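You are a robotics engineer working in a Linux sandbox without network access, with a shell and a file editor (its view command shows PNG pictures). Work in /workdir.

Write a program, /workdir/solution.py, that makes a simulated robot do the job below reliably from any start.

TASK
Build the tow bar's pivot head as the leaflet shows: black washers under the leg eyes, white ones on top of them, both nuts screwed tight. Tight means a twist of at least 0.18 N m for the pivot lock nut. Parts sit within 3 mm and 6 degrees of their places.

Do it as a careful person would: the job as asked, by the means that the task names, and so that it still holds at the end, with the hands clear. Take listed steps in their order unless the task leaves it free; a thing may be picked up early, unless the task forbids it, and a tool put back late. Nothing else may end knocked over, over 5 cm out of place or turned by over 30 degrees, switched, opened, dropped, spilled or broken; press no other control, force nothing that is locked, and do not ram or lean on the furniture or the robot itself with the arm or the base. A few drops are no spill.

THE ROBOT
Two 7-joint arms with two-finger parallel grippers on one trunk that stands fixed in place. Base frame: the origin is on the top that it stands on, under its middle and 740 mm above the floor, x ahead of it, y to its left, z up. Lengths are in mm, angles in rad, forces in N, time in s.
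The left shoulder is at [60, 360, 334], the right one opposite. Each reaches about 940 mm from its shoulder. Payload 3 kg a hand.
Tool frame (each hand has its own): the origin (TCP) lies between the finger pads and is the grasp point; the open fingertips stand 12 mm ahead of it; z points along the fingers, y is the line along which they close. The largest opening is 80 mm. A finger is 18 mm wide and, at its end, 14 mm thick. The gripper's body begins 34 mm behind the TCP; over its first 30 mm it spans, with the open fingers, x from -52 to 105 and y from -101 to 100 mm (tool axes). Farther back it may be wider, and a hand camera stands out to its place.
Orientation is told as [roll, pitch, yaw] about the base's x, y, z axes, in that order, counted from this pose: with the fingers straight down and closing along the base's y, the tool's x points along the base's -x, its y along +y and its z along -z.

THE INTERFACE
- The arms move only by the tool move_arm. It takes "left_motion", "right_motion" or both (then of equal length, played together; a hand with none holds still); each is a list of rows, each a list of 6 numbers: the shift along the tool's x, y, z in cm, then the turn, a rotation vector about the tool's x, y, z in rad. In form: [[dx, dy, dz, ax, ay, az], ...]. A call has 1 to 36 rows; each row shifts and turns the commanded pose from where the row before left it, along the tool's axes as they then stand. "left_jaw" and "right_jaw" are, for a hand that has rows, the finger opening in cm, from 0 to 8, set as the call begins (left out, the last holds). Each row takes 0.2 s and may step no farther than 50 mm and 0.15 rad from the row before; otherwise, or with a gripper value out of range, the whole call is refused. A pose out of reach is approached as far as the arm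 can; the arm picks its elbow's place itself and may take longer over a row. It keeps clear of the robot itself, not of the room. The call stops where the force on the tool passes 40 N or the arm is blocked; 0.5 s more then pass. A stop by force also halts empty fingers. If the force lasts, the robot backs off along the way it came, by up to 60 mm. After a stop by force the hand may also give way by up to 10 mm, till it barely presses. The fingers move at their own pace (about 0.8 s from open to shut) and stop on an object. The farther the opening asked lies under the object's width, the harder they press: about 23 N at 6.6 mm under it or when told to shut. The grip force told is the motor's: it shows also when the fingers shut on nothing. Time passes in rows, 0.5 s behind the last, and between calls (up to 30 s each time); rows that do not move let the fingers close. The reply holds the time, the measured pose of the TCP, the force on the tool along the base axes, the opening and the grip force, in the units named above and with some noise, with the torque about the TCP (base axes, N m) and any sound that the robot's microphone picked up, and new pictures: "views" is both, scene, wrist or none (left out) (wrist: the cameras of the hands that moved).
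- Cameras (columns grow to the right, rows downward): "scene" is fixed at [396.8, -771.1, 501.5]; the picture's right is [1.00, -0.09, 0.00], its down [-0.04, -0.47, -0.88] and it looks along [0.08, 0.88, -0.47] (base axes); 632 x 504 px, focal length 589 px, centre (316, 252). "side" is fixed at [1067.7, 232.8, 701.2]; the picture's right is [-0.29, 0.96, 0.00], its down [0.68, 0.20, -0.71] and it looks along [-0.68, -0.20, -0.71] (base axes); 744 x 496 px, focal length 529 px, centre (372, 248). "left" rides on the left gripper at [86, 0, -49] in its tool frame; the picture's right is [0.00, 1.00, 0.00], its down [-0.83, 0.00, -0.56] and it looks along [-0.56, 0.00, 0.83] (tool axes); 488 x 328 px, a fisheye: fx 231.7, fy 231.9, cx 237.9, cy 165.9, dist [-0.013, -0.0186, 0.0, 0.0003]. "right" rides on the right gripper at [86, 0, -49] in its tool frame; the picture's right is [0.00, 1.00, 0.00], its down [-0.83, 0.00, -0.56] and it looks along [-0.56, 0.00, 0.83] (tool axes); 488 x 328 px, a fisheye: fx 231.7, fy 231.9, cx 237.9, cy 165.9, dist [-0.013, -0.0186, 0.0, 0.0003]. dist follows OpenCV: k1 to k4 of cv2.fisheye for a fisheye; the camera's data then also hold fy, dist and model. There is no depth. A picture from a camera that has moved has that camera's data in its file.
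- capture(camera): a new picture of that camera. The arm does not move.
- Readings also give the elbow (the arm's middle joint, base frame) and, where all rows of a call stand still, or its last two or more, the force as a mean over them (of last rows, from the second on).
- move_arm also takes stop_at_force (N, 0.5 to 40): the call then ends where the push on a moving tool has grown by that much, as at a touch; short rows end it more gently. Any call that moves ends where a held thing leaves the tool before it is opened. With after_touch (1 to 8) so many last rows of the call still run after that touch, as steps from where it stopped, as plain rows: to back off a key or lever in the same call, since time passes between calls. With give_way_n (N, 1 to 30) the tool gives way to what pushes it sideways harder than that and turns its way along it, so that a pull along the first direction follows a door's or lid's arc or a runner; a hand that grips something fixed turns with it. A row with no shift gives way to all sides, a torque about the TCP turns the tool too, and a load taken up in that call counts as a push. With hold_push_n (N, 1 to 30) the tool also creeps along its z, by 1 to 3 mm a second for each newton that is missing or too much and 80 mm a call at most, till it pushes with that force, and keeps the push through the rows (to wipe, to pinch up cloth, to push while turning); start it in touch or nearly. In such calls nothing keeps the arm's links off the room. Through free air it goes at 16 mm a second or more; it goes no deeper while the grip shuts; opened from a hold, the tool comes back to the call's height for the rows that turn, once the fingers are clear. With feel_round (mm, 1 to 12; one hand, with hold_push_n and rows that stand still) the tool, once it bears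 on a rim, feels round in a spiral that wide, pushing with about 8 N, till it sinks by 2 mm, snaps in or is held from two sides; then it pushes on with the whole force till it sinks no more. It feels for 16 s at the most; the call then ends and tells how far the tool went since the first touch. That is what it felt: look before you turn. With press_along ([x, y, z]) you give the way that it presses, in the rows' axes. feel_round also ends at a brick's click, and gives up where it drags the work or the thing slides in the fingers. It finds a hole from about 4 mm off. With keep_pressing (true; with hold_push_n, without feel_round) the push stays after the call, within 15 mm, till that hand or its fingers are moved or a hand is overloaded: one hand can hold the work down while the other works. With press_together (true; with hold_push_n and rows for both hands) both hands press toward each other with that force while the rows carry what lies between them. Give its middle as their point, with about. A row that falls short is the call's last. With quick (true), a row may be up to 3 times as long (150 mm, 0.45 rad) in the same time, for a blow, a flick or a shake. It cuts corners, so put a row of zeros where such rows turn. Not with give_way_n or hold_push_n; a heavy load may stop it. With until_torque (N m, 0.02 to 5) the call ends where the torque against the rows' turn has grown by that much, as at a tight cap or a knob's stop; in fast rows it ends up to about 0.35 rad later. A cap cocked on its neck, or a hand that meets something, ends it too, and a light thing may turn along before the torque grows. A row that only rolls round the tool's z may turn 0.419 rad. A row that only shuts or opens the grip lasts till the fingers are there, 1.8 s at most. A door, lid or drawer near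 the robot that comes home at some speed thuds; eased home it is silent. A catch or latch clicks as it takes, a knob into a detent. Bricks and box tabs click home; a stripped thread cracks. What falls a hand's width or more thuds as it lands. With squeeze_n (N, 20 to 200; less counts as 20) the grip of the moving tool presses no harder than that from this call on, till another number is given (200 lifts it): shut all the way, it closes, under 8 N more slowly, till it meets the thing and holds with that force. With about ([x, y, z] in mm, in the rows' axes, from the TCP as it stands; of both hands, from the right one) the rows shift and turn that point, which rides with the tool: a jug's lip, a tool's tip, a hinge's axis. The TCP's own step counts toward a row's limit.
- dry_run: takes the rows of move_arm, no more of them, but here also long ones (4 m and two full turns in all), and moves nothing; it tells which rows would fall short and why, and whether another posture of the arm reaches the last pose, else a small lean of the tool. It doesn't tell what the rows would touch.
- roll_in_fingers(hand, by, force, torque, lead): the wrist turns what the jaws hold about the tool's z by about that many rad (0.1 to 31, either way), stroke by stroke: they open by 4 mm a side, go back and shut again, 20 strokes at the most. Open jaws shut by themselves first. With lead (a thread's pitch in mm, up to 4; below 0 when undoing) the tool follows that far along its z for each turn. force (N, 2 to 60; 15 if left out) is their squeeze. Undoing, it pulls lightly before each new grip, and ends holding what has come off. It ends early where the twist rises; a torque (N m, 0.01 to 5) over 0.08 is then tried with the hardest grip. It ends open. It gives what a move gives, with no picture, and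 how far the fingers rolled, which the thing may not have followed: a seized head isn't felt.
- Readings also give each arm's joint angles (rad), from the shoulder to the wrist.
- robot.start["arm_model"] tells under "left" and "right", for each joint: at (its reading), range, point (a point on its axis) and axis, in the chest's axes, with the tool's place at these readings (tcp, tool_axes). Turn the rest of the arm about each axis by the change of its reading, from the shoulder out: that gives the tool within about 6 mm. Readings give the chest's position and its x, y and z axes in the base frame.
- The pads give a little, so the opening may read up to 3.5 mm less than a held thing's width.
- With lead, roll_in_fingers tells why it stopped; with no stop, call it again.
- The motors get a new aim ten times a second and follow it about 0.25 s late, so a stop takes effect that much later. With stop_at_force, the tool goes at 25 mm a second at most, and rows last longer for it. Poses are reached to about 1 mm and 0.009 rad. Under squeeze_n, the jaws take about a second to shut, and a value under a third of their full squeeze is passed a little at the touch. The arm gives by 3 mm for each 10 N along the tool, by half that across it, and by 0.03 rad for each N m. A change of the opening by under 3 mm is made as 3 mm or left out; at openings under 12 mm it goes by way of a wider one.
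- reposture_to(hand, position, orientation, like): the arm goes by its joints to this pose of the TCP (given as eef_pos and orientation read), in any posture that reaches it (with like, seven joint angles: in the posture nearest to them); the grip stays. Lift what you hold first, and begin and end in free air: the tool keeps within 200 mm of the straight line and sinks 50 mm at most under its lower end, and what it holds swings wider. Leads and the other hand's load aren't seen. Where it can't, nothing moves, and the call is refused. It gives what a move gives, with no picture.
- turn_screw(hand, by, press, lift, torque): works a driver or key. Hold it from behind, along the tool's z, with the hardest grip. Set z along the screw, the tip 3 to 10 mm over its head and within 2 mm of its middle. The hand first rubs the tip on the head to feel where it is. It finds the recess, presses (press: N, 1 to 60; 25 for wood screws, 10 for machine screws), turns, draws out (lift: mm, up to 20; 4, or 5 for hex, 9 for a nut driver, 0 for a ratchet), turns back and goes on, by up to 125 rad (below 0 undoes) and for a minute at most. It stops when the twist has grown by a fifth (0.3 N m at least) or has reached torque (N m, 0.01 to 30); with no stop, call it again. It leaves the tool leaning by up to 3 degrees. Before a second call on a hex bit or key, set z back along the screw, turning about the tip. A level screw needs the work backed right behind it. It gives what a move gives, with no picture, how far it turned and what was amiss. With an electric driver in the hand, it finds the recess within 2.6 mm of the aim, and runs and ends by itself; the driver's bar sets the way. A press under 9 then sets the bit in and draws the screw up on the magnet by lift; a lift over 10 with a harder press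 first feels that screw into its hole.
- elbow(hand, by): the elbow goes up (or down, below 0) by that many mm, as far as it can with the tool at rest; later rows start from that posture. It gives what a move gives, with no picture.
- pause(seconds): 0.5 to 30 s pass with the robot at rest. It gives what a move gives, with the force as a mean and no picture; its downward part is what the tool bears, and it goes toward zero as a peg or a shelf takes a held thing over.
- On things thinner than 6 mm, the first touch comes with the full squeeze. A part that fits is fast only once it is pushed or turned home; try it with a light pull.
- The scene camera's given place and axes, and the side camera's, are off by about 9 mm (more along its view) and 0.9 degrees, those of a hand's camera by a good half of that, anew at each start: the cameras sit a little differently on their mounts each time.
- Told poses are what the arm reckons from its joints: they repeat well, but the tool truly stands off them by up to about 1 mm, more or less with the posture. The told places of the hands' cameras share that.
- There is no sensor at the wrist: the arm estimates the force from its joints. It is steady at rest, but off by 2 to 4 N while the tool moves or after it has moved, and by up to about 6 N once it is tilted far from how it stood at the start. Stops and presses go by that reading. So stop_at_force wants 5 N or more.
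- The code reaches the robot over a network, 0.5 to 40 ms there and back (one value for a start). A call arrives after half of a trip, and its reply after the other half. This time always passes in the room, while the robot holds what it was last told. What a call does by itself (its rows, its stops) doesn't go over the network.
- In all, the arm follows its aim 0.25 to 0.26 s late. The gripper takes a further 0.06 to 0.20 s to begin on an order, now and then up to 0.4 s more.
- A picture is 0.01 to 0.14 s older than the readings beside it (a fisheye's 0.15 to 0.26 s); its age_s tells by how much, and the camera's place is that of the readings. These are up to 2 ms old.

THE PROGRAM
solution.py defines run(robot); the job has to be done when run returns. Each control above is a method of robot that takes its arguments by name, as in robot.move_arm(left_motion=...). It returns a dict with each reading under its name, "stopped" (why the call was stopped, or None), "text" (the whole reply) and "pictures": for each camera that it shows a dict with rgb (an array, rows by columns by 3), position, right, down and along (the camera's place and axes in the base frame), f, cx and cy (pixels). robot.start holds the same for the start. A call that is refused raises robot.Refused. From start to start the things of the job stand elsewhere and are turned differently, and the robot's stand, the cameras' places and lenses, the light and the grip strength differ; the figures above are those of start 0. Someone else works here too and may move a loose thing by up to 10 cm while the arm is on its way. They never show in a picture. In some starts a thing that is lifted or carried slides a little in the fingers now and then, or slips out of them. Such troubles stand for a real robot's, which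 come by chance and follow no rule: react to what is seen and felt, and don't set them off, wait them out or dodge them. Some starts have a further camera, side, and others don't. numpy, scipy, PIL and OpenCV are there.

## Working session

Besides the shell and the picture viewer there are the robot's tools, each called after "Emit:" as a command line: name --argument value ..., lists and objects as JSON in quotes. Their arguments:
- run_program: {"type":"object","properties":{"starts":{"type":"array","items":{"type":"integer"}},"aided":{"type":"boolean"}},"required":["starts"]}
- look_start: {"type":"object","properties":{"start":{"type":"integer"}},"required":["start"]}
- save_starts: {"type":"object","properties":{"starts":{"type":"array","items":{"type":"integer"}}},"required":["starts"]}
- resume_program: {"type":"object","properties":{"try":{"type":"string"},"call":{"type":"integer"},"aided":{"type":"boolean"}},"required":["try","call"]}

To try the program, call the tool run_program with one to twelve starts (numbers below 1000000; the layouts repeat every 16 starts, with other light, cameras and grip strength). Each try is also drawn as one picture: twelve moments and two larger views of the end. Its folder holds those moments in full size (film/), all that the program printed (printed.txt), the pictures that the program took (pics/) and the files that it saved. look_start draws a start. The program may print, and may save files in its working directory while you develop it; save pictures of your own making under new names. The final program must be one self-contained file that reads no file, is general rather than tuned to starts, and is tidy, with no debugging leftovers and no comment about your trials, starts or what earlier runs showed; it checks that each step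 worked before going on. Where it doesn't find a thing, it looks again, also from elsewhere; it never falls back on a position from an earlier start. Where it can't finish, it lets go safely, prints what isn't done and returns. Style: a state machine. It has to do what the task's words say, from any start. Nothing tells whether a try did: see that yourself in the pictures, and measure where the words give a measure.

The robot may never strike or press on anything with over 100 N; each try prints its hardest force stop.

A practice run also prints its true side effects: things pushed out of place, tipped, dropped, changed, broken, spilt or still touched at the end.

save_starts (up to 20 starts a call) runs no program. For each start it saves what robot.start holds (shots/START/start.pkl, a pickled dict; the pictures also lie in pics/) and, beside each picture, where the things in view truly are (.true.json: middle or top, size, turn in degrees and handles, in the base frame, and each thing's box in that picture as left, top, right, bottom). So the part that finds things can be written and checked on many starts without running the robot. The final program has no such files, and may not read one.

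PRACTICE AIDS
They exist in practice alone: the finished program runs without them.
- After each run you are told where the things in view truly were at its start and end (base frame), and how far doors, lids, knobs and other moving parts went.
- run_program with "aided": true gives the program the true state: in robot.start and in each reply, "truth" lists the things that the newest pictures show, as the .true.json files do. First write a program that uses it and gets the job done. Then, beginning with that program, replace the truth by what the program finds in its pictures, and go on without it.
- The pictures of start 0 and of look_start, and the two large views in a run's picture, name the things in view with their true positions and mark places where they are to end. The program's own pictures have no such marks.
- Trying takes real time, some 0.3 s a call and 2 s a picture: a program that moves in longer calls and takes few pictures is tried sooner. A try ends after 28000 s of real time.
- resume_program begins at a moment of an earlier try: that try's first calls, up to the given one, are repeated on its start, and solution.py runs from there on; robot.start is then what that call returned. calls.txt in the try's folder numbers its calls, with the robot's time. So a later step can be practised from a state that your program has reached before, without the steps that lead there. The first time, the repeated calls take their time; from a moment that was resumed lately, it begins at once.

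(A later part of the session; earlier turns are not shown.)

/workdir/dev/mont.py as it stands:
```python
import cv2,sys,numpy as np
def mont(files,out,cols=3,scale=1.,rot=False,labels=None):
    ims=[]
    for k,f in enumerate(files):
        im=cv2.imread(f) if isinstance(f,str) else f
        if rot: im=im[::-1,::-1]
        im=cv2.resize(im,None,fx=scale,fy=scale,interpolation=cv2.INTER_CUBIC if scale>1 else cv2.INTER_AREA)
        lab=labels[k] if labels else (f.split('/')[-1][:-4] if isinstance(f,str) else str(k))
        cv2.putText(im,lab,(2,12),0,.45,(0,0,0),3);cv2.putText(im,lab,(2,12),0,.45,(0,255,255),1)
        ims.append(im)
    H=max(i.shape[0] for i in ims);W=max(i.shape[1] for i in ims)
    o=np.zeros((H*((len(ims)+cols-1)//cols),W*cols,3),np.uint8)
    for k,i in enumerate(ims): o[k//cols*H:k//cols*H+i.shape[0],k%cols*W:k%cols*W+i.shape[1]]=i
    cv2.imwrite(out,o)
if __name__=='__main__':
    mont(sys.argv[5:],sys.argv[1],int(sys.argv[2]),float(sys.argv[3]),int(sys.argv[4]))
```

```bash
cd /workdir && sed -n 330,612p src/a_vision.py; cat dev/build.py; cat dev/debug.py; cat dev/res.py; cat dev/hook.py; cat dev/t_hook.py
```

```text
            other.colours = dict(self.colours, grey=self.colours["grey"] - dull,
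                                 ground=np.maximum(self.colours["ground"], dull))
        return other

    def in_hand(self, origin, axes):
        """The same picture in the hand's frame, with the room between the fingers counted in."""
        other = copy.copy(self)
        other.p, other.R = (self.p - origin) @ axes, axes.T @ self.R
        other.clear = np.zeros_like(self.clear)
        other.clear[4:-4, 20:-20] = 1
        return other

    def plan(self, colour, z, step):
        """A colour as it would lie on the level z: the points, the colour and what is in view."""
        span = np.arange(-1.2, 1.2, step / (self.p[2] - z)) * (self.p[2] - z)
        x, y = np.meshgrid(self.p[0] + span, self.p[1] + span)
        points = np.stack([x, y, np.full_like(x, z)], axis=-1)
        pixels = self.project(points)
        return points, sample(self.colours[colour], pixels), self.shows(pixels)

    def edges_near(self, points, tangents, reach):
        """The strongest edge within reach pixels across each point: pixels, normals, found."""
        pixels = self.project(points)
        along = unit(self.project(points + 0.05 * tangents) - pixels)
        normal = along[:, ::-1] * (1, -1)
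        offsets = np.arange(-reach - 1, reach + 1.01, 0.25)
        line = pixels[:, None] + offsets[:, None] * normal[:, None]
        profile = sum(sample(self.rgb, line + k * along[:, None], cv2.INTER_CUBIC)
                      for k in (-1, 0, 1)) / 3
        slope = np.linalg.norm(profile[:, 4:] - profile[:, :-4], axis=2)
        before, here, after, offsets = slope[:, :-2], slope[:, 1:-1], slope[:, 2:], offsets[3:-3]
        strength = here * ((here > before) & (here >= after)) * np.exp(-(offsets / reach) ** 2 / 2)
        peak = np.arange(len(points)), strength.argmax(axis=1)
        curve = np.minimum(before[peak] - 2 * here[peak] + after[peak], -1e-6)
        offset = offsets[peak[1]] + 0.125 * (before[peak] - after[peak]) / curve
        return pixels + offset[:, None] * normal, normal, strength[peak] > 0.045 * self.bench[1]


def set_out(edges, place, picture):
    """Edges of a thing at one place or at several: points, tangents, outward normals, shown."""
    axes = np.swapaxes(axes_of(place), -1, -2)
    points = edges[:, :3] @ axes + place[..., None, :3]
    outward = np.cross(edges[:, 3:6], UP) @ axes
    shown = ((picture.p - points) * outward).sum(axis=-1) * edges[:, 6] <= 0
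    return points, edges[:, 3:6] @ axes, outward, shown


def contrast(picture, kind, places, margin=1.5):
    """For each place, how much more of the kind's colour lies inside its outline than outside."""
    places = np.atleast_2d(places)
    points, _, outward, shown = set_out(kind.border, places, picture)
    inside, outside = (picture.project(points + k * margin * outward) for k in (-1, 1))
    colour = picture.colours[kind.colour]
    gain = (sample(colour, inside) - sample(colour, outside)) * picture.shows(outside)
    for ring in kind.trim:
        blue = sample(picture.colours["blue"], picture.project(set_out(ring, places, picture)[0]))
        gain *= 1.5 * ramp(blue.mean(axis=1, keepdims=True), 0, 0.6)
    return (gain * shown).sum(axis=1) / shown.sum(axis=1)


def adjust(scene, guess, spread, reaches, start=None):
    """Fits values so that the edges of scene(values) fall on those in the pictures.

    scene gives (picture, edges, place) triples; spread is each value's leeway about guess, 0 to
    hold it. Returns the values and the share of the edge points that fit.
    """
    guess, spread = np.array(guess, float), np.array(spread, float)
    values = np.array(guess if start is None else start, float)
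    free = np.flatnonzero(spread)
    stiffness = spread[free] ** -2
    for reach in reaches:
        matches, total = [], 0
        for picture, edges, place in scene(values):
            points, tangents, _, shown = set_out(edges, place, picture)
            pixels, normals, found = picture.edges_near(points, tangents, reach)
            shown &= picture.shows(pixels)
            total += shown.sum()
            matches.append([a[shown & found] for a in (edges[:, :3], pixels, normals)])

        def misses(trial):
            return np.concatenate([
                ((picture.project(point_of(place, local)) - pixels) * normals).sum(axis=1)
                for (picture, _, place), (local, pixels, normals) in zip(scene(trial), matches)])

        miss = misses(values)
        slopes = np.stack([(misses(values + 1e-3 * e) - miss) / 1e-3
                           for e in np.eye(len(values))[free]], axis=1)
        step = np.zeros(len(free))
        for _ in range(6):
            weighted = slopes.T / (1 + ((miss + slopes @ step) / (reach / 4)) ** 2)
            step = -np.linalg.solve(weighted @ slopes + np.diag(stiffness),
                                    weighted @ miss + stiffness * (values - guess)[free])
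        values[free] += step
    return values, float((np.abs(miss + slopes @ step) < 0.75).sum() / max(total, 20))


def fit(pictures, kind, place, spread, reaches=(4, 3, 2, 1.5)):
    return adjust(lambda at: [(p, kind.edges, at) for p in pictures], place, spread, reaches)


def blobs(picture, kind, level, count):
    """Middles of the patches that have about the kind's colour and size, the clearest first."""
    step = max(1.25, kind.radius / 15)
    points, colour, shown = picture.plan(kind.colour, level + kind.height, step)
    ground = picture.plan("ground", level + kind.height, step)[1]
    span = np.arange(-round(1.5 * kind.radius / step), round(1.5 * kind.radius / step) + 1) * step
    off = np.hypot(*np.meshgrid(span, span)) / kind.radius
    disc, band = (off < 1).astype(np.float32), ((off > 1.15) & (off < 1.5)).astype(np.float32)
    other = np.maximum(ground, 0.4 * (1 - colour))
    score = (cv2.filter2D(colour * shown, -1, disc / disc.sum())
             * cv2.filter2D(other * shown, -1, band / band.sum()) ** 2)
    peaks = (score >= cv2.dilate(score, np.ones(disc.shape, np.uint8)[::2, ::2])) & (score > 0.02)
    return points[peaks][np.argsort(-score[peaks])[:count]] - kind.height * UP


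def starkest(picture, kind, places, margin):
    return places[contrast(picture, kind, places, margin).argmax()]


def tilted(kind, centres, tilts, step, yaw=0.0):
    """Places of a thing, tilted by these angles and every way, with its middle at the centres."""
    places = np.array([[*centre, yaw, *tilt * heading(way)[:2]]
                       for tilt in tilts for way in range(0, 360, step) for centre in centres])
    places[:, :3] -= kind.height / 2 * axes_of(places)[:, :, 2]
    return places


def settle(picture, kind, middle, leaning=False):
    """The place of a thing that lies about a blob's middle, and a score from 0 to 1."""
    span = np.linspace(-1, 1, 9) * min(0.8 * kind.radius, 28)
    yaws = np.arange(0, kind.period, 7.5) if kind.period else [0]
    places = grid(middle[0] + span, middle[1] + span, [middle[2]], yaws, [0], [0])
    places[:, :3] -= kind.middle * axes_of(places)[:, :, 1]
    if leaning:
        centres = grid(span[2:-2], span[2:-2], [0]) + middle + kind.height * UP
        places = tilted(kind, centres + 7 * unit(picture.p - middle), (20, 38), 30)
    step = span[1] - span[0]
    place = starkest(picture, kind, places, max(1.5, 0.8 * step))
    for scale in (0.5, 0.25):
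        span = np.arange(-2, 3) * scale
        moves = grid(span * step, span * step, [0], span * 6 if kind.period else [0], [0], [0])
        place = starkest(picture, kind, place + moves, max(1.2, scale * step))
    place, share = fit([picture], kind, place, kind.leeway(3, 6, 3, 8 * leaning))
    return place, share * float(contrast(picture, kind, place)[0])


def make_out(picture, kind, middle):
    """The same, whether it lies flat or, being a ring, leans on something."""
    flat = settle(picture, kind, middle)
    return best([flat, settle(picture, kind, middle, True)]) if kind.thin and flat[1] < 0.3 else flat


def finds(pictures, kind, count, level=None, where=np.any):
    """Places, each with its score, at which the pictures may show a thing of that kind."""
    return [make_out(picture, kind, middle) for picture in pictures
            for middle in blobs(picture, kind, level or kind.level, count) if where(middle)]


def best(results):
    """Of pairs of a place and a score, the one that scores highest."""
    return max(results, key=lambda result: result[1], default=(None, 0.0))


def assess(pictures, kind, place, spread, reaches=(4, 3, 2, 1.5)):
    """A fitted place and its quality, from 0 to 2: edges that fit plus contrast in colour."""
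    place, share = fit(pictures, kind, place, spread, reaches)
    return place, share + float(np.mean([contrast(picture, kind, place) for picture in pictures]))


def crossing(pictures, points):
    """The point nearest to the lines of sight from each camera through its point."""
    across = [np.eye(3) - np.outer(d, d) for d in (unit(q - p.p) for p, q in zip(pictures, points))]
    return np.linalg.solve(sum(across) + 1e-4 * np.eye(3),
                           sum(a @ p.p for a, p in zip(across, pictures)) + 1e-4 * points[0])


def centre_of(pictures, kind, rough):
    """The middle of the blob near a rough place, by its directions in these pictures."""
    middles = [min([rough[:3] + 25, *blobs(picture, kind, rough[2], 12)], key=lambda m: apart(m, rough))
               for picture in pictures]
    return crossing(pictures, np.array(middles) + kind.height * UP)


def fit_flat(pictures, kind, place, levels):
    """Place and quality of a thing that lies flat, from where the first picture alone put it."""
    sight = place[:3] + kind.height * UP - pictures[0].p
    guesses = (np.array([*(place[:3] + sight * (level - place[2]) / sight[2]), place[3], 0, 0]) for level in levels)
    return best(assess(pictures, kind, guess, kind.leeway(4, 6, 4), (5, 3, 2, 1.5)) for guess in guesses)


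def fit_leaning(pictures, kind, centre, guesses):
    """Place and quality of a thing that leans on something, by its centre or from other guesses."""
    span = np.arange(-4, 5, 2)
    centres = centre + grid(span, span, 1.5 * span[1:-1])
    places = tilted(kind, centres, (15, 28, 41), 20, guesses[0][3])
    score = sum(contrast(picture, kind, places, 2.0) for picture in pictures).reshape(-1, len(centres))
    places = places.reshape(len(score), -1, 6)[np.arange(len(score)), score.argmax(axis=1)]
    return best(assess(pictures, kind, guess, kind.leeway(3, 3, 4, 8), (5, 4, 3, 2, 1.5))
                for guess in [*guesses, *places[np.argsort(-score.max(axis=1))[:6]]])


def unrolled(kind, place):
    """The same place of a thing that lies on its side, with no roll about its length."""
    along = axes_of(place)[:, 1]
    across = unit(np.cross(along, UP))
    axes = np.column_stack([across, along, np.cross(across, along)])
    return place_from(point_of(place, kind.height / 2 * UP) - kind.height / 2 * axes[:, 2], axes)


def measure(pictures, kind, rough):
    """A thing's place by pictures from two sides, and the quality of the fit."""
    centre = centre_of(pictures, kind, rough)
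    raised = make_out(pictures[0], kind, centre - kind.height / 2 * UP)[0]
    place, quality = best([fit_flat(pictures, kind, rough, (rough[2], raised[2], *LEVELS)),
                           fit_flat(pictures, kind, raised, [raised[2]])])
    leaning, merit = fit_leaning(pictures, kind, centre, [place, rough])
    if kind.lies:
        leaning = unrolled(kind, leaning)
    note("  " + kind.name[-9:], place[:4], quality, "leaning", leaning, merit, pic=True)  #D
    level = min(LEVELS, key=lambda z: abs(z - place[2]))
    if merit > quality + (0.1 if kind.thin else 0.2) and tilt_of(leaning) > 5:
        place, quality = leaning, merit
    elif abs(level - place[2]) < 2.5:
        place[2] = level
        place = fit(pictures, kind, place, kind.leeway(3, 0, 3))[0]
    return place, quality * (-2 < place[2] < BOLT_TOP + 5)


def bench_colour(shots):
    """The usual colour of the warm, pale surface that fills the middle of these pictures."""
    rgb = np.vstack([shot["rgb"][10:150:4, 100:380:4].reshape(-1, 3) for shot in shots]) + 1.0
    r, b = np.log(rgb[:, [0, 2]] / rgb[:, 1:2]).T
    return np.median(rgb[(r > 0.06) & (r < 0.42) & (b < -0.12) & (b > -0.62)], axis=0)


def seen(pictures, colour, points):
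    """A colour at points, one layer for each picture; nan where it does not show them."""
    layers = []
    for picture in pictures:
        pixels = picture.project(points)
        layers.append(np.where(picture.shows(pixels), sample(picture.colours[colour], pixels), np.nan))
    return np.array(layers)


def clutter(pictures, patches):
    """How far each patch of points is from bare ground, by the picture that shows it barest."""
    return np.nan_to_num(seen(pictures, "clutter", patches), nan=1.0).mean(axis=-1).min(axis=0)


def crowding(pictures, points):
    """How many of these points may lie in a loose thing or a tray, for all that the pictures show."""
    points = points[points[:, 2] < TALLEST]
    if not len(points):
        return 0
    ground = np.nan_to_num(seen(pictures, "ground", points)).max(axis=0) > 0.5
    bare = clutter(pictures, points[:, None]) < 0.5
    return int((~np.where(points[:, 2] < LEVELS[-1] + 1, bare, ground)).sum())


def flats_of_nut(pictures, place):
    """The direction of a nut's flats, from the metal that its corners add around the blue ring."""
    angles = np.arange(0, 360, 5)
    rim = np.array([place[:3] + r * heading(a) + 13 * UP for a in angles for r in (12.3, 13.0)])
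    metal = np.nansum(1 - seen(pictures, "ground", rim), axis=0)
    sixfold = np.sum(metal * np.exp(6j * np.radians(np.repeat(angles, 2))))
    return float(np.degrees(np.angle(sixfold))) / 6 + 30


def find_leaflet(pictures, yoke):
    """The foot of the sheet that stands behind the yoke: a point, its way back, its half width."""
    along, found = np.arange(-400.0, 401.0, 10.0), []
    for angle in yoke[3] + np.arange(-45, 46, 2):
        back, side = heading(angle + 90), heading(angle)
        feet = (yoke[:3] + np.arange(100.0, 450.0, 4.0)[:, None, None] * back
                + along[:, None] * side)
        border = seen(pictures, "white", feet + 6 * back) * seen(pictures, "ground", feet - 6 * back)
        border = np.nan_to_num(border).max(axis=0)
        row = border.sum(axis=1).argmax()
        if border[row].sum() > 12:
            ends = np.percentile(along[border[row] > 0.3], [2, 98])
            middle = feet[row].mean(axis=0) + ends.mean() * side
            found.append(((middle, back, max(np.ptp(ends), 420) / 2), border[row].sum()))
    return best(found)[0]
"""build.py [final] : puts the sources together into solution.py"""
import sys,re,glob
final='final' in sys.argv
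s=''.join(open(f).read() for f in sorted(glob.glob('/workdir/src/[a-z]_*.py')))
if final:
    s=''.join(l for l in s.splitlines(True) if not l.rstrip().endswith('#D'))
else:
    s+=open('/workdir/dev/debug.py').read()
    for f in sys.argv[1:]: s+='\n'+open(f).read()
compile(s,'solution.py','exec')
open('/workdir/solution.py','w').write(s); print(len(s.splitlines()),'lines')


class Spy:
    now = None
    def __init__(s, robot):
        s.r, s.start, s.Refused, s.n, s.pic, s.t, s.dry = robot, robot.start, robot.Refused, 0, 0, 0, 0
        Spy.now, s.keys = s, {'truth'}
    def __getattr__(s, name):
        def call(**kw):
            s.n += 1; s.dry += name == "dry_run"
            reply = getattr(s.r, name)(**kw)
            if reply.get("pictures"):
                s.pic += 1
                for d in reply["pictures"].values(): d["n"] = s.pic
            for k in set(reply) - set(s.start) - s.keys:
                if not any(w in k for w in ("stopped in", "mean force", "in reach", "went since", "leant", "fall short", "stops so", "heard", "joints allow")): s.keys.add(k); note("  key", k, reply[k])
            s.t = reply.get("time", s.t)
            if reply.get("stopped") and "as much as was asked" not in reply["stopped"] and "feel_round" not in kw: note("  !!", s.n, name, reply["stopped"])
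            for line in reply["text"].split("\n"):
                if "sound" in line or "heard" in line: note("  !!", s.n, line)
                if "leant" in line or "approached as far" in line: note("  !!", s.n, line, reply.get("left_eef_pos"), reply.get("left_elbow"))
            return reply
        return call


def note(*args, t=False, pic=False, extra=None):
    def f(a):
        if isinstance(a, (np.ndarray, list)) and len(a) and not isinstance(a[0], tuple):
            return "[" + " ".join(f"{v:.1f}" for v in np.ravel(a)) + "]"
        return f"{a:.2f}" if isinstance(a, (float, np.floating)) else str(a)
    s = Spy.now
    tail = [f"t={s.t:.0f} #{s.n}"] * t + [f"pic{s.pic}"] * pic
    if extra: tail += [l for l in extra["text"].split("\n") if not l.startswith(("left_", "right_", "chest", "time", "truth", "stops so", "left joints", "right joints"))]
    LOG.write(" ".join([*map(f, args), *tail]) + "\n"); LOG.flush()


LOG = open("log.txt", "w")

FITS = []
_fit = fit
def fit(pictures, kind, place, spread, reaches=(4, 3, 2, 1.5)):
    import sys, pickle
    out = _fit(pictures, kind, place, spread, reaches)
    who = sys._getframe(1).f_code.co_name
    if who not in ("settle", "assess"):
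        with open("fits.pkl", "ab") as f:
            pickle.dump(dict(who=who, kind=kind.name, guess=np.array(place), place=out[0], share=out[1], bench=pictures[0].bench,
                             pics=[(p.n, p.p, p.R, np.packbits(p.clear[::4, ::4])) for p in pictures]), f)
    return out


RESUME = GOTO = None
def watch(job, state):
    import pickle, base64, zlib
    global RESUME
    if RESUME:
        d = pickle.loads(zlib.decompress(base64.b64decode(RESUME))); RESUME = None
        state = State[GOTO or d["state"]]; d.pop("state"); d.pop("call"); pose, job.arm.aimed_axes = d.pop("arm"); job.arm.pose = Pose(*pose)
        K = {s.kind.name: s.kind for s in STEPS}; d["leads"] = {K[k]: v for k, v in d["leads"].items()}; d["sought"] = K[d.get("sought", d["kind"])]; d["kind"] = K.get(d["kind"], d["sought"])
        d["grip"] = Grip(*d.get("grip", (d["kind"].width,))); job.__dict__.update(d)
    note(state.name, job.done, t=True)
    d = {k: v for k, v in job.__dict__.items() if k not in ("robot", "arm", "scan", "close_ups", "leads")}
    d.update(grip=tuple(job.grip.__dict__.values()), state=state.name, kind=job.kind.name, sought=job.sought.name, call=Spy.now.n, leads={k.name: v for k, v in job.leads.items()},
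             arm=((job.arm.pose.p, job.arm.pose.yaw, job.arm.pose.lean), job.arm.aimed_axes))
    with open("states.pkl", "ab") as f: pickle.dump(d, f)
    return state
"""res.py RUN STATE DONE [nth] : writes dev/hook.py that resumes there; prints the call"""
import sys,pickle,base64,zlib
def stream(f):
    with open(f,'rb') as h:
        while True:
            try: yield pickle.load(h)
            except EOFError: return
if __name__=='__main__':
    run,state,done=sys.argv[1:4]; n=int((sys.argv+[0])[4])
    d=[d for d in stream(f'/workdir/runs/{run}/states.pkl') if d['state']==state and d['done']==int(done)][n]
    open('/workdir/dev/hook.py','w').write('RESUME = %r\n'%base64.b64encode(zlib.compress(pickle.dumps(d))).decode()); print('call',d['call'])
RESUME = 'eJzFm3k8lN/7/wlRoqzRIqGSNtnJctmXiSgk2ccwMsOYxVqJkJjSMilCSNZWJcp2h8jWHiqtpD2pKFK+U82Yz+f9fs89j8/v/cfv/GEeY+Y87+t+neu67nOuc2aH4KFaXb7fbRtDlS5EDKWFUBl02RAakRS10hsbSsatJNII1CBfMtk3ikGf4U3GYUNDKFQyDUtlHGTQhX5/k0EXDvH/85WDDAxfIsOc34+xi7GeoYrhx0xNZOCF6EL+1CgS7leXKQF6jN3Jfz4VoPMbMhwcHOwmmO33HwwfleG321wdLtSo266RAUelF04uc3/Ub12pYOFMkgQ95Q8TMiq99W5UirOgxB2TyC29j7c5Pa5nMLvRhfxwIVg8Ay+IF/5lBX4a2wYB5huJ3eZyv+801xf+3LLHn1fEGX73FowKDcb9Q+epfzqri3dkK03dEg1rZ3o/sdcxQ/hY7efM3tst8jbA95f2GypMwPkGEHBUFKPmE47C9PuhgPxM2lLbioP/7M+9l3PeWG1AzkD9bRd89738AZP/6jWFPpWC9SX4kpmC48X/W3K85N8FNxcJ+N22ACOJ+a1dDLqgf2gIjoERpQtRyUE4CoMuig0lEHBYahBz+Jnjbf7LU3C/+L8cR5boG4xTDKVRFX0V/UIJVMUIXwqe+SmGny4dSA4iKVLxuL98QEtkXogujCOSqEE4f4YnQ5W78j/kvS7tmRkA7qWj3+k73VnKz/qb4ujKTY6j2UB6oGMwYLykDl+sXvcvaaO39tfVVvrAYu8NPWf2+f1L2vHLw89kxcJBPLfx+U9sMIum9v9Iiw+o5z8iQwa5TwZeF0vC/iUtkXDYK1IuATIrdpUJJwcC+05rved4Z6Ra/Y2KToPh9qsZW+LBsXM5qfSezyQtZ1xZUzLhf6W9KVomUXqECLl6SzCC5YR/eafauu9rjJrIkL+4Qh7b7P8vaVMU3EePNsYBVSbEdywoFNi0e2nVt7Sy/tc7rVaoLMS1EOCn3bN1cz87crXpP2k4+jQyjYDz92ZGKDPSmMkhlBaIZyZ60f+MSbpgcFCIPwNPpwuSfMn/lLHYNgT5BI0wCnxhNHNb2kxg+xW6DXQhQmhoMOVXShD8lRKYQAVMI4YPI/QrA9EF8TiCP8OBPi0AR6B640OJOEYyXSiA4EtldpGjCxBwgcxPpwb4Mp9GlF/3IESh+lJxzI4269ZhmC/MdEdg2FfxM6+D8/Wn/E5L08k4f0U/5hOKeXfMLsJ+NAo+KCQQPdmsKbhNvejiB99e+/c5zvVBAh7upSyzn406+NYmp79cdP+UVJOEotrNTH7tqq8EoLTdlv1Mdkb8UiNrZiyT5wEu+nBljdS5NWjgzvECg3R3LHzZqDw3Xs8XSQ1/5zPVjhf4NE6JGGXuhQbWuagUMss+FNYmfsHWetgivumKeh6akjzAeemzNe4TLqKBFRx6ZhS9JEGavKHBl/mOCBLpPKd9hQQP8PHnY/IZGZlo4N6ig2PZC/3g8XVZsVOLfZBoM9oj4yFeUuR1zpndf247GljoVnninSwSjA1YPc+0C0UaY5U0dsg+M2nd9QgfvBTztwv8AecGna9IC7mCBo6TGn1y+SMJ1rnfx/uG+yCGAa7UIYGh+p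4B7R5Dfmsu4OM11+r0+vaigUdcvl3fRiHBoYZ6u5J0L8SiVz3w0feLJjYZKVvbtv1z2rE2OSaiGFlzOwsN/Ohy9V7DHQGwvOjQBataf6S04/4j/7x7JhJfLt0cPmbKBZyfdapvr15fEgNHl/Ij+GKDmXMCMo0ymX1QY3L3wDMH8mMKuFHvy2JkLSFfoMlvdO5SHsN67CilgPkG7V74W75uWekUAVejsKNKM6ZAqcpb1cYrRpPgNQ/eYWOfmCCH13ST9riZIqxhzfpwjQd4YV+wT4t4NFAG4/PiQ/SQVSlBZcgrnUlwlNrKeOIFPVDqZrTNvGHEBgd75/IAfwpMtNi6PxIq1T4Iy48bIbvsXn6yDrWfBBsw2jxT9+jACnrejjKcIvwBl9kXnlsjVY4GLt4sdi5VhQb6gm33PDMdwNnMtToeywF7LGpYrmXz3iQyQEUnWkyHBS6SOoD8thiHp6MOYX/1xs/U5l2w3zVyrMUWB8bfP+R8mDNSjz6Ed1RiHhIvPkQNoOoFm7pkk+D8G21vHxtvYARO962ZLztp90K8E0kz0BShbVicIfNWg6X0ZQZGzKh9Ghp4unmIWap1AnxLfVKo3OwI918EfdTT5CQpW8/Eu/mXVZCaKP7SsWFtFvh8nf2E3L25aODGliPTRO8nwnNMt2VhBAFExNJWG+9WmATL5g3jPEER0YxO3igqt5qldFvO21mtYY5oYPfFKXMOv6VAYmlbltDXZYh+9VC6tbvyJFhxv942MZ3O+p+nZG1u6lmwwGdlBjt5OF2mdFCsxd1wuGJtdaD0ljao27y9G2inOAnusHw6z8FWB5pPlgqJktRZ4HoZemFmUCEa2Gu3A070GQ1mLbirc+vCTMA7vV+cX8MBXwwUCJmHWQyRtmO+CXmmLHBD18t+HhYzZ/ehWBIFxjfkYfd8DEA+Dt3JSHecMwmeric3Ve2wGjPtSv24ijdigS9Yz5wX1jIfDXzHdFZc2hIyXC+ZNcMr0x9xGZOp7TUSnwQrvZUX7m9TBUJxmd7sUG0W+NyX0juamppo4Ioen5cuqpGgq7+sIljUGjC9JV93L5KZBE+jJpx799YcTLobzFouqbLAFU/fTFM5YIua44jzNnTnUyDfZf23JdQA5PG80CNfdnLcTQZz4knjhjVw8Osau1RHDTaY8nM1c+KBGiD4GyfBmwwH+mRKW7WwyLdORV0r+4WTYGIM0uAaawLTmrfICvWvYoFP77HkFXlCvYfv+6ynwIn1PmHFZByidfLG5YxOpUmwumGWyPHVT+sl4tL2htuYsSIvL+l1C3P00MBRK1pn8oeTIf2t64fXCBbJOGgaXZbI8QpSwUX7xwaLYB5fLjFj/WoW+ERGwmHp79fRwOWparJKB0OgZC4/0csmBPHu40s7NsSx+NS4qN3aXnOgbcjsVShju9uZDrrRYMxjNPCM7I+Ob1YSoGjberFGfgLS/XHFkiTvRZPgH7lEvznb1KG0Klr/vaMJC1zsPqDHI0DaXT4Zfk5PgL6HPUOrrVzgJVg7tJDkOH7suDM17YcGojanibSmcyFLitP2whHMhgb+0j54RNQ5CYQfmEx5tcEPDt/pDFHL4PixVNj1qvI5GkiX0KtxrxRFFrj4YTEtXn4lGvhbxY4bsbIJsKC81ve4Ph5O37cOEEyaOwnOShYyVvq5FHnyYHpCeL4mS4qCdX3b7mZpoYFPVYwbPumPh8iy618txrHwI9Ms594hjhQX6KGSj9oAoTZ9av5kkFvPCulmNRIPjeuX2Ui+mJsEPy22W7dSvOGyAGYkyYTXM+/UgW4+HuDz70ZSxc0SgPDdVIC5SoGq8bColSoDPMAnztywdlt4EA0srDG9riNsF5BrUpUmpgRA34I+xb5+jsZaFxSadcM0kYJVb+VNXk1laXz/YWLBAdtFqIl+E10o6G4iHC04uOnsEwKEDOq0Zrhy/HhKw6tVlCR1CNtjtXvGEvZEqykzYyomBXVifneua5R5eDw8dTzLb9HpC31Vq8JHpVUmwceO3ql3cNYB0R0pxzSmISasXLHR32KhiBkaOPbq8JmoJRTwSAuLtJQIQOplUrY/GOGE9M+8gQLJNlNkhS89ddUAe15xYqw1UP86FQ08n2/QAm9DgK53D2Iq4oKRFHxYX5UoR2N5Z3nz7elrwFXIoYXsxX7mVXQ+3Wh5CxVMT1uxdun5EDA9e2JkxiUiMv+af0iYOycfv/BOFPs0aIp8rZ797cpRdnarcGuhubi4oIGVdx56tkqfDEdj0zsb+7HIVv2XB58YcOYVtx+rln2fZ4R8KmnHfN5qyQIXzI06zNB+gQZuy9iR+W05Bc5kmBFy1wUgZ3C1sVMiOOA1EkQPyUwTZGihj9j+UnUW+NS8/S/1r1PQwAv26xyzSybAiz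aFks2dwcjrK9cvV07heMXOqLOiFsnmyPzO4Pta9mx3y39dXIZtH0QDZxwt+9p1cRf03Ds/38AYDzGegnWpV3/wiLz2UgffJDlfNLBP0fyMjF0USAq1mz18xRGub1U6dDOYk4SqrXfmOBJXIfa9ZrWmxuIsiy8GYTp45IrSWN2W9blkWOtsGSCdbAu6vXOEK69ylsSbThG2VUdMRURvpVsfd13BAl+K8qzo9gxHA09siE9TjU4A2cqv2SeE3AAXe3X5radveEhxvgF+DNzqQgNHdC3b77AkCbCi9pvdzvvBYmzHCpVjHCliqy2F3TFqCGHU3fDtliXsGX2J6RPaEjHUwXOZHpReQoPqIe9isVZLUJK0M9Y05gRI8LztW/qKTRBB+wp+B0t9dhIiZWvdsddGA3d3jvvLXaBCfedgYEOLATx7UzfTYJQzjd1/+7Ngrp4pMlp4izbXVZcFbrC+s4TH4AUHltx1ayOC582i4ud8IQgSf/X62JR2Ez4u7Q+4MGvsU1JNHuoinq/hSmERFZBuWEdJNgXEoaz7hDBHCgEn/agbTWaIyiP3hB1YEZbFlUpyivEiimjgOlG3+k3NFMjRG/1cv1UdRhtUS2KtlCbBGuIKToeeAHL5ZIOccC07CSG4r4E8pMgpUH5w0JMMsQZX1Jrj/ZEOgU1PjrQKT4IrEnSVE2ysoDtdrqPZQpn9+O8Xft2TnYIGTqh1smlyIoOqMX6NHoJD/ONMj96s/cZD4/yc5b1n9xijgU8PL6M9U44AHLFnZMWILtyVNH10dC1HY4pqq8YqCw041RfpGa+jy7L4ytKIrTyk6HGUe7NQJhwOVDwjvFomDQdG3swQQThgl8BQcelVq6GzrsntzGE2uGJWo9mshIVoYP8bx0SLSDSQsTr1JtXHEsh8X/SpD+dzAuR14Y89tRpIsIZtGEaHnTZrPWe/KS0tRQN78x2wOBcXDps3ytxq1nOAlBDN+7VnOF7hMf66c8BMAyF8vlnyhMIGN9jahvOQIqmkz4XuEw4T30x752yygI8jWyX8qtdOgrEtuwUflK+CiGFKY9WEGUuKi8nlP3mA1xS9WRfzgAb7AoE/R9UCpJ/rHLjD4JRDxjzEvtWtNoYHM+1K8JX67MHDkiTbl59HAx8WV1WcKkaDS/JdXTdxBtCP9b6dLOIwCc6umL/YVs0Ctj6MlpqyUIu9Mi3fffEhsRJ1XlFdZH5QPBzMGiUXjalrwjp7O3H+bRwpNklRBMQvqSM/VDYmSRgtY2lcvW4XryLZl9Mhi2scwiFvx5tKI3cAH1n+vVWlHCmOLntZt6/aAMEc6vep0TVngWvUx/h4gBmXp3522hwOqePlR+nqpqAsfk12hMSRYnrwi7wFGcbIx/gHwSvz2FOs4nuVvNZ5e+o3PeVfS4PhmPRd3xOMQZhwOJXxkyPFTlHD8NkFOiChd9aasp29aqpK+XzAVuUA6sp0wYFAyaXRUCvaXJY2azUiIOkN6/M44MrjpPwpXQAaRgtKg3tXsiwupH1lToRQH03IytzAuy9oYHuFdqOdZgg2G4TLV0RxNF69YEWk02UNJDJpuuymWna9sFBnLPePxvutTT7++eavCqswAReoiIvCoVdVvfaHOrad3wkqeTN9hT9vgCm2sR4LcmTBku9GGN5qy+S1/zvxlausvV9n2Yw6rfNyiz17OxGuHIg5VOLmB35Tkfe3S8ShKKYnpbibyAV8Ntdjt+bcj6gFrlnkSuErZJDDth8uMMYiV2LN5ZKXzwC6yDPRe3ttuYCvL9kcSpJJRQNLFZyMNVhPBhHnZdOX2fkjgYZfUi8IisK66BetWVX/vLdvbXJbJF4tNOkpGnjxQ79CRVEi6BY/lOIfC0Yomp463t/4YUr3jHDv1+ZcwPesnSSjAj6ggbWt6oSasskQNerySa7LH+nRKgu3Eu2qt3Dskg5z4mZxVxh/n/nbOahSpM4MbKIT4dN686vnjhAQneCPWX6HntafN24JilTnBr5r1bQv7Q0NDTyXYGRvcikE8tRzVylQg5G32wd32x2RBI3LJ/izFtlxAXeeVBgT2o5HA1uc2zQ2NIsCnekOJ2NE/ZHI88Hr3oQJwZkKydzgb1wHL27TOoOieDTwoFCdcXhHIjAGpm1InuMH0x+JltygCUC446HwW9Hc/PjS9D3FucNhaGC3xpMxUooJ4PddZPTic1f4IjLg0Zg9DRJ+pDam0biBK/itDT/fMEIDi+0Ji/eo3gk7kIxF3tQNMGCm+g5x7TdpL4xboHOWa0gvPuq0NwPVj08K3Dx6iJQIdYMwopriA6cJjyaU3D6YfK84OeerITfw2W2d5w4+I6CBO2Qw76N/EmFo0N5/QJGAuB45Mj1yJT/0xUzIKchxG7x7iELrQJU3Gvhd6TWbsn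tkcD/QNCMq2h/53nzwxU/SJ5N5N+X9Tz3lCt4YG7m0HXXHbnyP4xaIxsGAkXLKonoicjKly/TjLHG4KRVKdG905wI+4dAyoDOVHw18g66N0Rojw4R0WqQODYekIzXTcMcEIOLtZWXNfgtuFl/e6D53wAO17DmcstXPPgSe2FhuDVlBRE4obPTvSZoK2dGzWz5bcdtj7NHtDznU1IYGjvyoIZ23gwJeS7frfMzxRzKL0w0/+cwEpChF1qiRWz6+l6N4LK4BdfDqLy5qCE/eBcca5fa7FgXCQo9nrTuxEkCKLNozrZ7CBXy6e7VPDy0SdRM+z3Mo79pOKNl/pCSnbgNI+1e0DYE0HAr9eeFIPzc/viStVTE/8ycaePY9V2plVCJEJ+z47tTjA45n5x+PnzYLyB7Di+/3cQNfeLk/2sk5ALUCXK/1QUyQAsnZ05qiZfwRRltQe+MTPtDGPdA/eYnMBXx7jvTnG4Zf0MBPM+KUxFNDgK87svT4sWDkpRCt9EHgLNBulK/8EQtcwDfrU5T9ra6h7jwLrfYiWVLhc/m+vXV2lrBxuBpnkCkIDSsJ1sqCJC7g3A6rjxsO70QDJ4/p9vBRqBDn62JJSzSFmoM1Q5sKu0xWYPzG1kwP5QI+fpPo7JBsjQZOPf/EwmdFHMyd7Ss47rQFuVstuOnDOUlYriycY9dB4wLOj1lWFdeKugmvoLje7bguBbKF5442hmIRrZv43pgiCdC0narneZrbM+/KO8Ph/PES1LQ5u6LM8UU4EOU7Gw5jFeCsp+nPAs9T9ceby5965HDb3c8rnDiJ34ZFA28xwz4TqyZDpRKmJkMCi4h89lSK/yQGu6cZrMk15xbSnYiXSJzVETSw9MX70ZqFZGAM34i70OuHzA85lKecJA259KSP965y8+POOXkvc6Jeo4GdW/CamCIyfBdopVMf+yEvd6sNJWOkIfby4u72Bq7gsZV3JBpx/1/Apxo6Py91pwH27TXZBXMxsLHiRpdp5EyYMVJo4a8Qxs3dLtEYsA21crap6mxmYEsEc4Ki1EHKnA+EC8quyhE2cCbj2YD0Rm6JPr/hsVHfY9RSxplic63H6tGwYSLtvZWYCVJimj5httEGzhe9l9lNInABn83svDN+L+j3mY8IfBAV97+c+ShRmNkmmZMIqbfTrmdJ+sDjyI60GA+tyUvNGDvwY4CkC/a2D1TNtcVYK6LyDxlafOirzlcCC43LRncC5kywVKWNC7xruR6mckRzEow3bP+Q7qoL2VXuH8K7gQU+Fyd5nZL1Eg28d1OBsvFbKiQ1udxvFVqN5BzYFeoZoj0J3nclQs6gVwux2OxaQhS4y9qKyLe1WhHs3o1aBeRPM37+a2Wv/YxEvKIJStAutpXKkcLJfIYI9p42rG8IftgwzN5dLE9USeMhhVFtjU9PKwGavS7t6xZfD6u7ggjh/Rwppv94JWoqYwE1AiUMEwy7FnH6rZ4aj3qPWOLTjtfhRJD5MrGgfpYTbFovGzHewAGHeGpdFmvpNRk3q0ipo7N3DE65V7l3VZxGAy91DqBnVwaD3Kfbr47VrIMQcJFuP8+R4objk+6SwUVwZPCg9tomdr3nlDy5eTXdHzUmDfGhP7IjoF8x2+Gosi0k2Sx/ziBxwC9lrprXmwI49iz6ErGSffyl2IqWwUNjRS2l/KokB3hqYHSyK5eEHB+MqXCf0JgER9qPPFGT04HnsmSlhwwpFvhk+e+jnWhgm58jp2SE/MDcMZmGqyQh4m6j0kazOe7WdjsyRjrHDOQe+NtdGJNmaXxBNF3bxcUVtYTbfnSWhrAfbFiaRxevISF7MG5mxRkcKeTMjK+lnzaDz6+kXYm6s9mRp9pHnO+ThAY2cXf7gFj4AWJUN6B4mIQY7JupsC1DdxLc6SiweULaEJ6Xnd+9cSP7RE3Vi30bes/uQQPPev9CeWdDIpgstxniv+wLiJJd9x5Vjrv50kTT9ffoIoeerWzqaGMfiqrVsmMavBbVj09h7xr/2Al9hHOjcm9cYN3yktKzQxwpsDeF3Nce0UIuVpWZtZYsZxeS+u0WiphJoIEDV++Q63mzE5qOv3zoi3GB2rV365sPcix+FKEdoaqgB84mnvTZkuya2gVsFK8qIH2vf1HA7kQoFI9zeejlC8Q7J49v9eYcPMvuf+RSGWOOyC3alrBwiF0bLskS4iXFoMJLl9VKWAg+r2iro0ZCDgsNOlUpc6SIE9o/UqS6BGSl+LqV/SbPWWlMHOHhx0dC2pa8W4KFa5WKDydWkJCIsXIPD2EO2OxdTdnbwsWg8PBtqvEVNvgSVU+RB7ijmKajL46FoV1bszwMSci7Y4XLq3w4GofZ1TbQDNXhzuVEv727lrILor4zhiQkJNHAefs6qvhLE8Ex0tPVRt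8P1Oq+zwzi41is5LPL48U0JWRMoyXVzWCyhPsqhJk1y9DA0+Zlh3d/3AkC875nPbJyhbIvh6iiWzjgL9KOw+Ey6sj2J2rOi4jsozoXpFrCWuahFhxO2JhVv7cOB4UTriMxotowX2J5dk4lJ/LOj+aueLxADzIkvQq/zWanzaqd+ioHbFVQnyBGMiMUqQi4PkXPex8GIF1sdv+XEU4JV5GkV7DKaRGiLSjlv7aVHSB53zS7eAxeyF6TE1PkaZB8p9ymfI4l1BkYTLwQ+fv8k91YD9Ob+Xd5gO+/csc6b4kA4ajRmqvzlkDbI9F5Q16cEq7Fh9Q6JEsGIfKnNd3yYQdIAeX4qpjHX1FLfWtaNluTaCBWuOy4dKQZzBqX3pPzYt0keOXdF68YBsrIq3fvpGM3q7FPLe2nbeZxwtEyPN9hzftwCJA5+PWytxZUJ624WdDBqQ0/800PoFxdjbzZP6fuxelFLIvzN13jtR8qLjUc3jpIhb7diaefTrcESX657MVP/74q+YvGTgL7JSQkfs3qplFDSYokwq+D+KhzuZmvE+r2+sdCklu2++03oaDjejOfmq8CpfMq3jfd8fnbBf9cqHTXrU8pckS0Oyhp2qd4Sj4Wdt132Fvmi4ckkeVfK6arwe2A+8L5xtzWsMevx5zXZ9xi3gGNLuBLJv7DBdg/s8rMYDb5IOjsYDZpEvL7Z1KLPX9rjNfAa5uLFL9nWPwwZK7Lf/1yypp9oV3/xMQIJP2m2rQdIhj2bflQv+nGvAs7n96Z3Gpkva9nf876946/vLLax98zyCQGbeX/ASF9XJQ='

_choose, _bodies = Job.choose, Job.bodies
def bodies(self, steps): return _bodies(self, steps if steps is LEG_STEPS else [])
def choose(self):
    if self.done == 0:
        self.done = 10
        L = self.leads_for(WASHER); far = min((l for l in L if l[1] > 0.3), key=lambda l: apart(l[0], OTHER_SHOULDER))
        self.leads[WASHER] = [l for l in L if apart(l[0], far[0]) < 30]
    self.leads[WASHER] = [l for l in self.leads_for(WASHER) if l[0][1] < -200 or l[1] > 1]
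    if not self.leads[WASHER]: return None
    return _choose(self)
def carry(self): print("GOT IT"); return None
Job.choose, Job.carry, Job.bodies = choose, carry, bodies
```

```bash
cd /workdir && ls runs | tail -15; ls runs/042_start86 | head; grep -n "HOOK\|NUDGE\|touch\|shut\|nudged\|INSPECT 11\|GRASP 11" runs/042_start86/log.txt | head -60
```

```text
040_start75
040_start76
040_start77
041_start75
042_start81
042_start82
042_start83
042_start84
042_start85
042_start86
042_start87
042_start89
042_start94
042_start95
043_start86
calls.txt
film
film.png
fits.pkl
log.txt
pics
printed.txt
solution.py
states.pkl
213:INSPECT 11 t=563 #353
215:GRASP 11 t=569 #367
216:HOOK 11 t=569 #440
220:NUDGE 11 t=598 #769
223:INSPECT 11 t=598 #793
225:INSPECT 11 t=612 #797
227:INSPECT 11 t=617 #801
231:INSPECT 11 t=622 #805
235:INSPECT 11 t=626 #809
239:INSPECT 11 t=631 #811
243:INSPECT 11 t=637 #813
245:INSPECT 11 t=640 #817
249:INSPECT 11 t=651 #822
253:INSPECT 11 t=653 #824
257:INSPECT 11 t=656 #826
261:INSPECT 11 t=658 #828
268:INSPECT 11 t=695 #850
270:GRASP 11 t=704 #877
271:HOOK 11 t=704 #950
272:NUDGE 11 t=704 #1258
275:INSPECT 11 t=704 #1298
277:INSPECT 11 t=733 #1302
279:INSPECT 11 t=738 #1306
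283:INSPECT 11 t=744 #1310
285:INSPECT 11 t=748 #1314
287:INSPECT 11 t=753 #1318
291:INSPECT 11 t=758 #1322
293:INSPECT 11 t=764 #1326
295:INSPECT 11 t=775 #1331
299:INSPECT 11 t=785 #1334
303:INSPECT 11 t=792 #1336
307:INSPECT 11 t=799 #1338
311:INSPECT 11 t=805 #1340
315:INSPECT 11 t=810 #1342
319:INSPECT 11 t=816 #1346
326:INSPECT 11 t=855 #1376
328:GRASP 11 t=863 #1391
329:HOOK 11 t=863 #1489
330:NUDGE 11 t=863 #1489
333:INSPECT 11 t=863 #1545
335:INSPECT 11 t=880 #1549
339:INSPECT 11 t=890 #1553
341:INSPECT 11 t=894 #1557
343:INSPECT 11 t=906 #1562
347:INSPECT 11 t=918 #1567
351:INSPECT 11 t=927 #1570
355:INSPECT 11 t=932 #1572
357:INSPECT 11 t=937 #1576
359:INSPECT 11 t=945 #1580
363:INSPECT 11 t=952 #1584
367:INSPECT 11 t=956 #1586
371:INSPECT 11 t=957 #1588
378:INSPECT 11 t=993 #1610
380:GRASP 11 t=1003 #1625
381:HOOK 11 t=1003 #1723
382:NUDGE 11 t=1003 #2136
385:INSPECT 11 t=1003 #2192
387:INSPECT 11 t=1042 #2196
389:INSPECT 11 t=1047 #2200
393:INSPECT 11 t=1052 #2204
```

```bash
cd /workdir && cat dev/x6.py; cat dev/e15.py; cat dev/pv.py; python3 dev/lg.py 042_start86 | sed -n '/CHOOSE 11/,$p' | head -70 | cut -c1-200
```

```text
def hook(self):
    arm = self.arm; part = self.part[:3]; out = unit(np.append(part[:2] - OTHER_SHOULDER, 0))
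    arm.move(arm.pose.at(120))
    for opening in (80, 1):
        arm.set_jaws(opening)
        for lean in (-48, -42, -35, 17, 10):
            for side in ((1, -1) if opening > 2 else (0,)):
                line = []
                for yaw in (range(-15, 106, 5) if lean < 0 else range(-200, -90, 10)):
                    for off in (24, 18, 12, 8, 4, 0, -4, None):
                        if off is None: break
                        pose = Pose(part + off * out, yaw, lean); pose = pose.moved(pose.axes @ (9 * np.sign(lean), side * (opening / 2 + 7), TIP))
                        far = pose.moved(90 * out)
                        if not arm.can_go([far.at(120), far.at(65), pose.at(65), pose]): break
                        last = off
                    if off != 24: line.append(f"{yaw}:{last}")
                print(opening, lean, side, " ".join(line))
    return None
Job.hook = hook
from off import *
import sys
def job(run,state,done,nth=0):
    r=Run(run); d=[d for d in r.states if d['state']==state and d['done']==done][nth]
    K={k.name:k for k in [s.kind for s in V.STEPS]+[f for v in V.FALLEN.values() for f in v]}
    J=V.Job.__new__(V.Job); J.__dict__.update(d); J.kind=K[d['kind']]; J.sought=K[d['sought']]; J.scan=[]; J.leads={J.sought:[]}
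    J.arm=types.SimpleNamespace(pose=V.Pose(*d['arm'][0])); return r,J
if __name__=='__main__':
  out=[]
  for run,done,nth,ns in (('032_start38',10,0,(295,296)),('032_start38',13,0,(475,476)),('032_start44',2,1,(68,69)),('032_start38',6,0,(133,134))):
    try: r,J=job(run,'SEARCH',done,nth)
    except Exception as e: print(run,done,e); continue
    pics=[J.loose_in(r.pic(n)) for n in ns]; J.add_leads(J.sought,pics,0.04)
    print(run,J.sought.name,[(round(s,2),p[:3].round().tolist()) for p,s in sorted(J.leads[J.sought],key=lambda l:-l[1])[:5]])
    for p in pics: out.append((p.colours[J.sought.colour]*200*p.clear+55*p.clear).astype(np.uint8)[::-1,::-1])
  cv2.imwrite('../tmp/m.png',np.vstack([np.hstack(out[k::2]) for k in (0,1)]))
"""pv.py out cols scale RUN:n[,n..] ... : montage of the run's pictures by ordinal"""
import sys,glob; sys.path.insert(0,'/workdir/dev')
from mont import mont
def files(run): return sorted(glob.glob(f'/workdir/runs/{run}/pics/*_left.png'),key=lambda f:int(f.split('/')[-1].split('_')[0]))
if __name__=='__main__':
    F=[];L=[]
    for a in sys.argv[4:]:
        run,ns=a.split(':'); fs=files(run)
        for n in ns.split(','): F.append(fs[int(n)]); L.append(f'{run[9:]}:{n}')
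    mont(F,sys.argv[1],int(sys.argv[2]),float(sys.argv[3]),True,L)
```

```bash
cd /workdir && sed -n 210,224p runs/042_start86/log.txt | cut -c1-220; P=$(sed -n 214p runs/042_start86/log.txt | grep -o "pic[0-9]*" | cut -c4-); python3 dev/pv.py tmp/m.png 2 1.6 042_start86:$((P-1)),$P; sed -n 1,12p runs/042_start86/log.txt | cut -c1-200; tail -5 runs/042_start86/log.txt; cat runs/042_start86/printed.txt
```

```text
  seated [-0.2 0.4 0.1 0.0 -0.9 0.2] 1.09 True
CHOOSE 11 t=563 #353
bolt washer [(0.6, 141, -277), (0.42, 140, -276), (0.42, 140, -276)]
INSPECT 11 t=563 #353
  lt washer [141.0 -276.1 -0.3 0.0] 1.86 leaning [140.9 -276.1 -0.3 0.0 -0.4 0.6] 1.87 pic84
GRASP 11 t=569 #367
HOOK 11 t=569 #440
  key left hand out of reach, approached as far as the arm can row 14 (row 14: the arm would meet the robot's body; short by 35.0 mm and 0.0 rad)
  !! 642 left hand out of reach, approached as far as the arm can: row 14 (row 14: the arm would meet the robot's body; short by 35.0 mm and 0.0 rad) [120.3 -234.6 155.9] [182.1 190.0 585.1]
SHORT [0.5 -0.5 115.7] 0.01 {'left_jaw': 8.0}
NUDGE 11 t=598 #769
CHOOSE 11 t=598 #793
bolt washer [(0.4, 750, 176), (0.3, 761, 170), (0.22, 759, 194)]
INSPECT 11 t=598 #793
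  lt washer [750.7 177.5 9.1 0.0] 0.74 leaning [745.6 175.7 14.7 0.0 3.6 4.0] 0.80 pic86
PREPARE 0 t=0 #0
SURVEY 0 t=6 #2
CALIBRATE 0 t=33 #22
calibrated [427.7 -34.2 47.2] [423.0 -36.5 0.0 48.0 0.0 0.0 5.3 -1.8 4.6 -0.4 0.3 -0.5] 0.91 3 3 [141.0 112.0 83.0]
leaflet [254.8 174.3 0.0] [-0.7 0.7 0.0] 211.20
CHOOSE 0 t=52 #34
red bumper [(0.61, 177, -106), (0.3, 175, -106), (0.23, 176, -106)]
INSPECT 0 t=52 #34
  ed bumper [175.8 -106.1 4.8 0.0] 1.53 leaning [175.8 -106.1 5.1 0.0 -0.0 -0.7] 1.54 pic18
  ed bumper [178.1 -106.2 3.9 98.1] 0.82 leaning [165.0 -107.9 15.0 96.9 -2.8 22.9] 0.91 pic18
GRASP 0 t=60 #38
  above [176.3 -105.9 35.5] 0.00 0 moved [0.2 -0.1 0.0 0.0 0.0 0.0] 0.90 pic19
bolt washer [(0.33, 758, 166), (0.28, 756, 193), (0.21, 699, 228)]
INSPECT 11 t=1422 #3805
  lt washer [751.3 176.7 18.8 0.0] 0.67 leaning [750.5 175.4 14.5 0.0 -10.3 -4.1] 0.73 pic288
INSPECT 11 t=1455 #3809
GIVE_UP 11 t=1455 #3809
Stopped: could not make out a bolt washer. Not done: bolt washer, lock nut, lock nut
```

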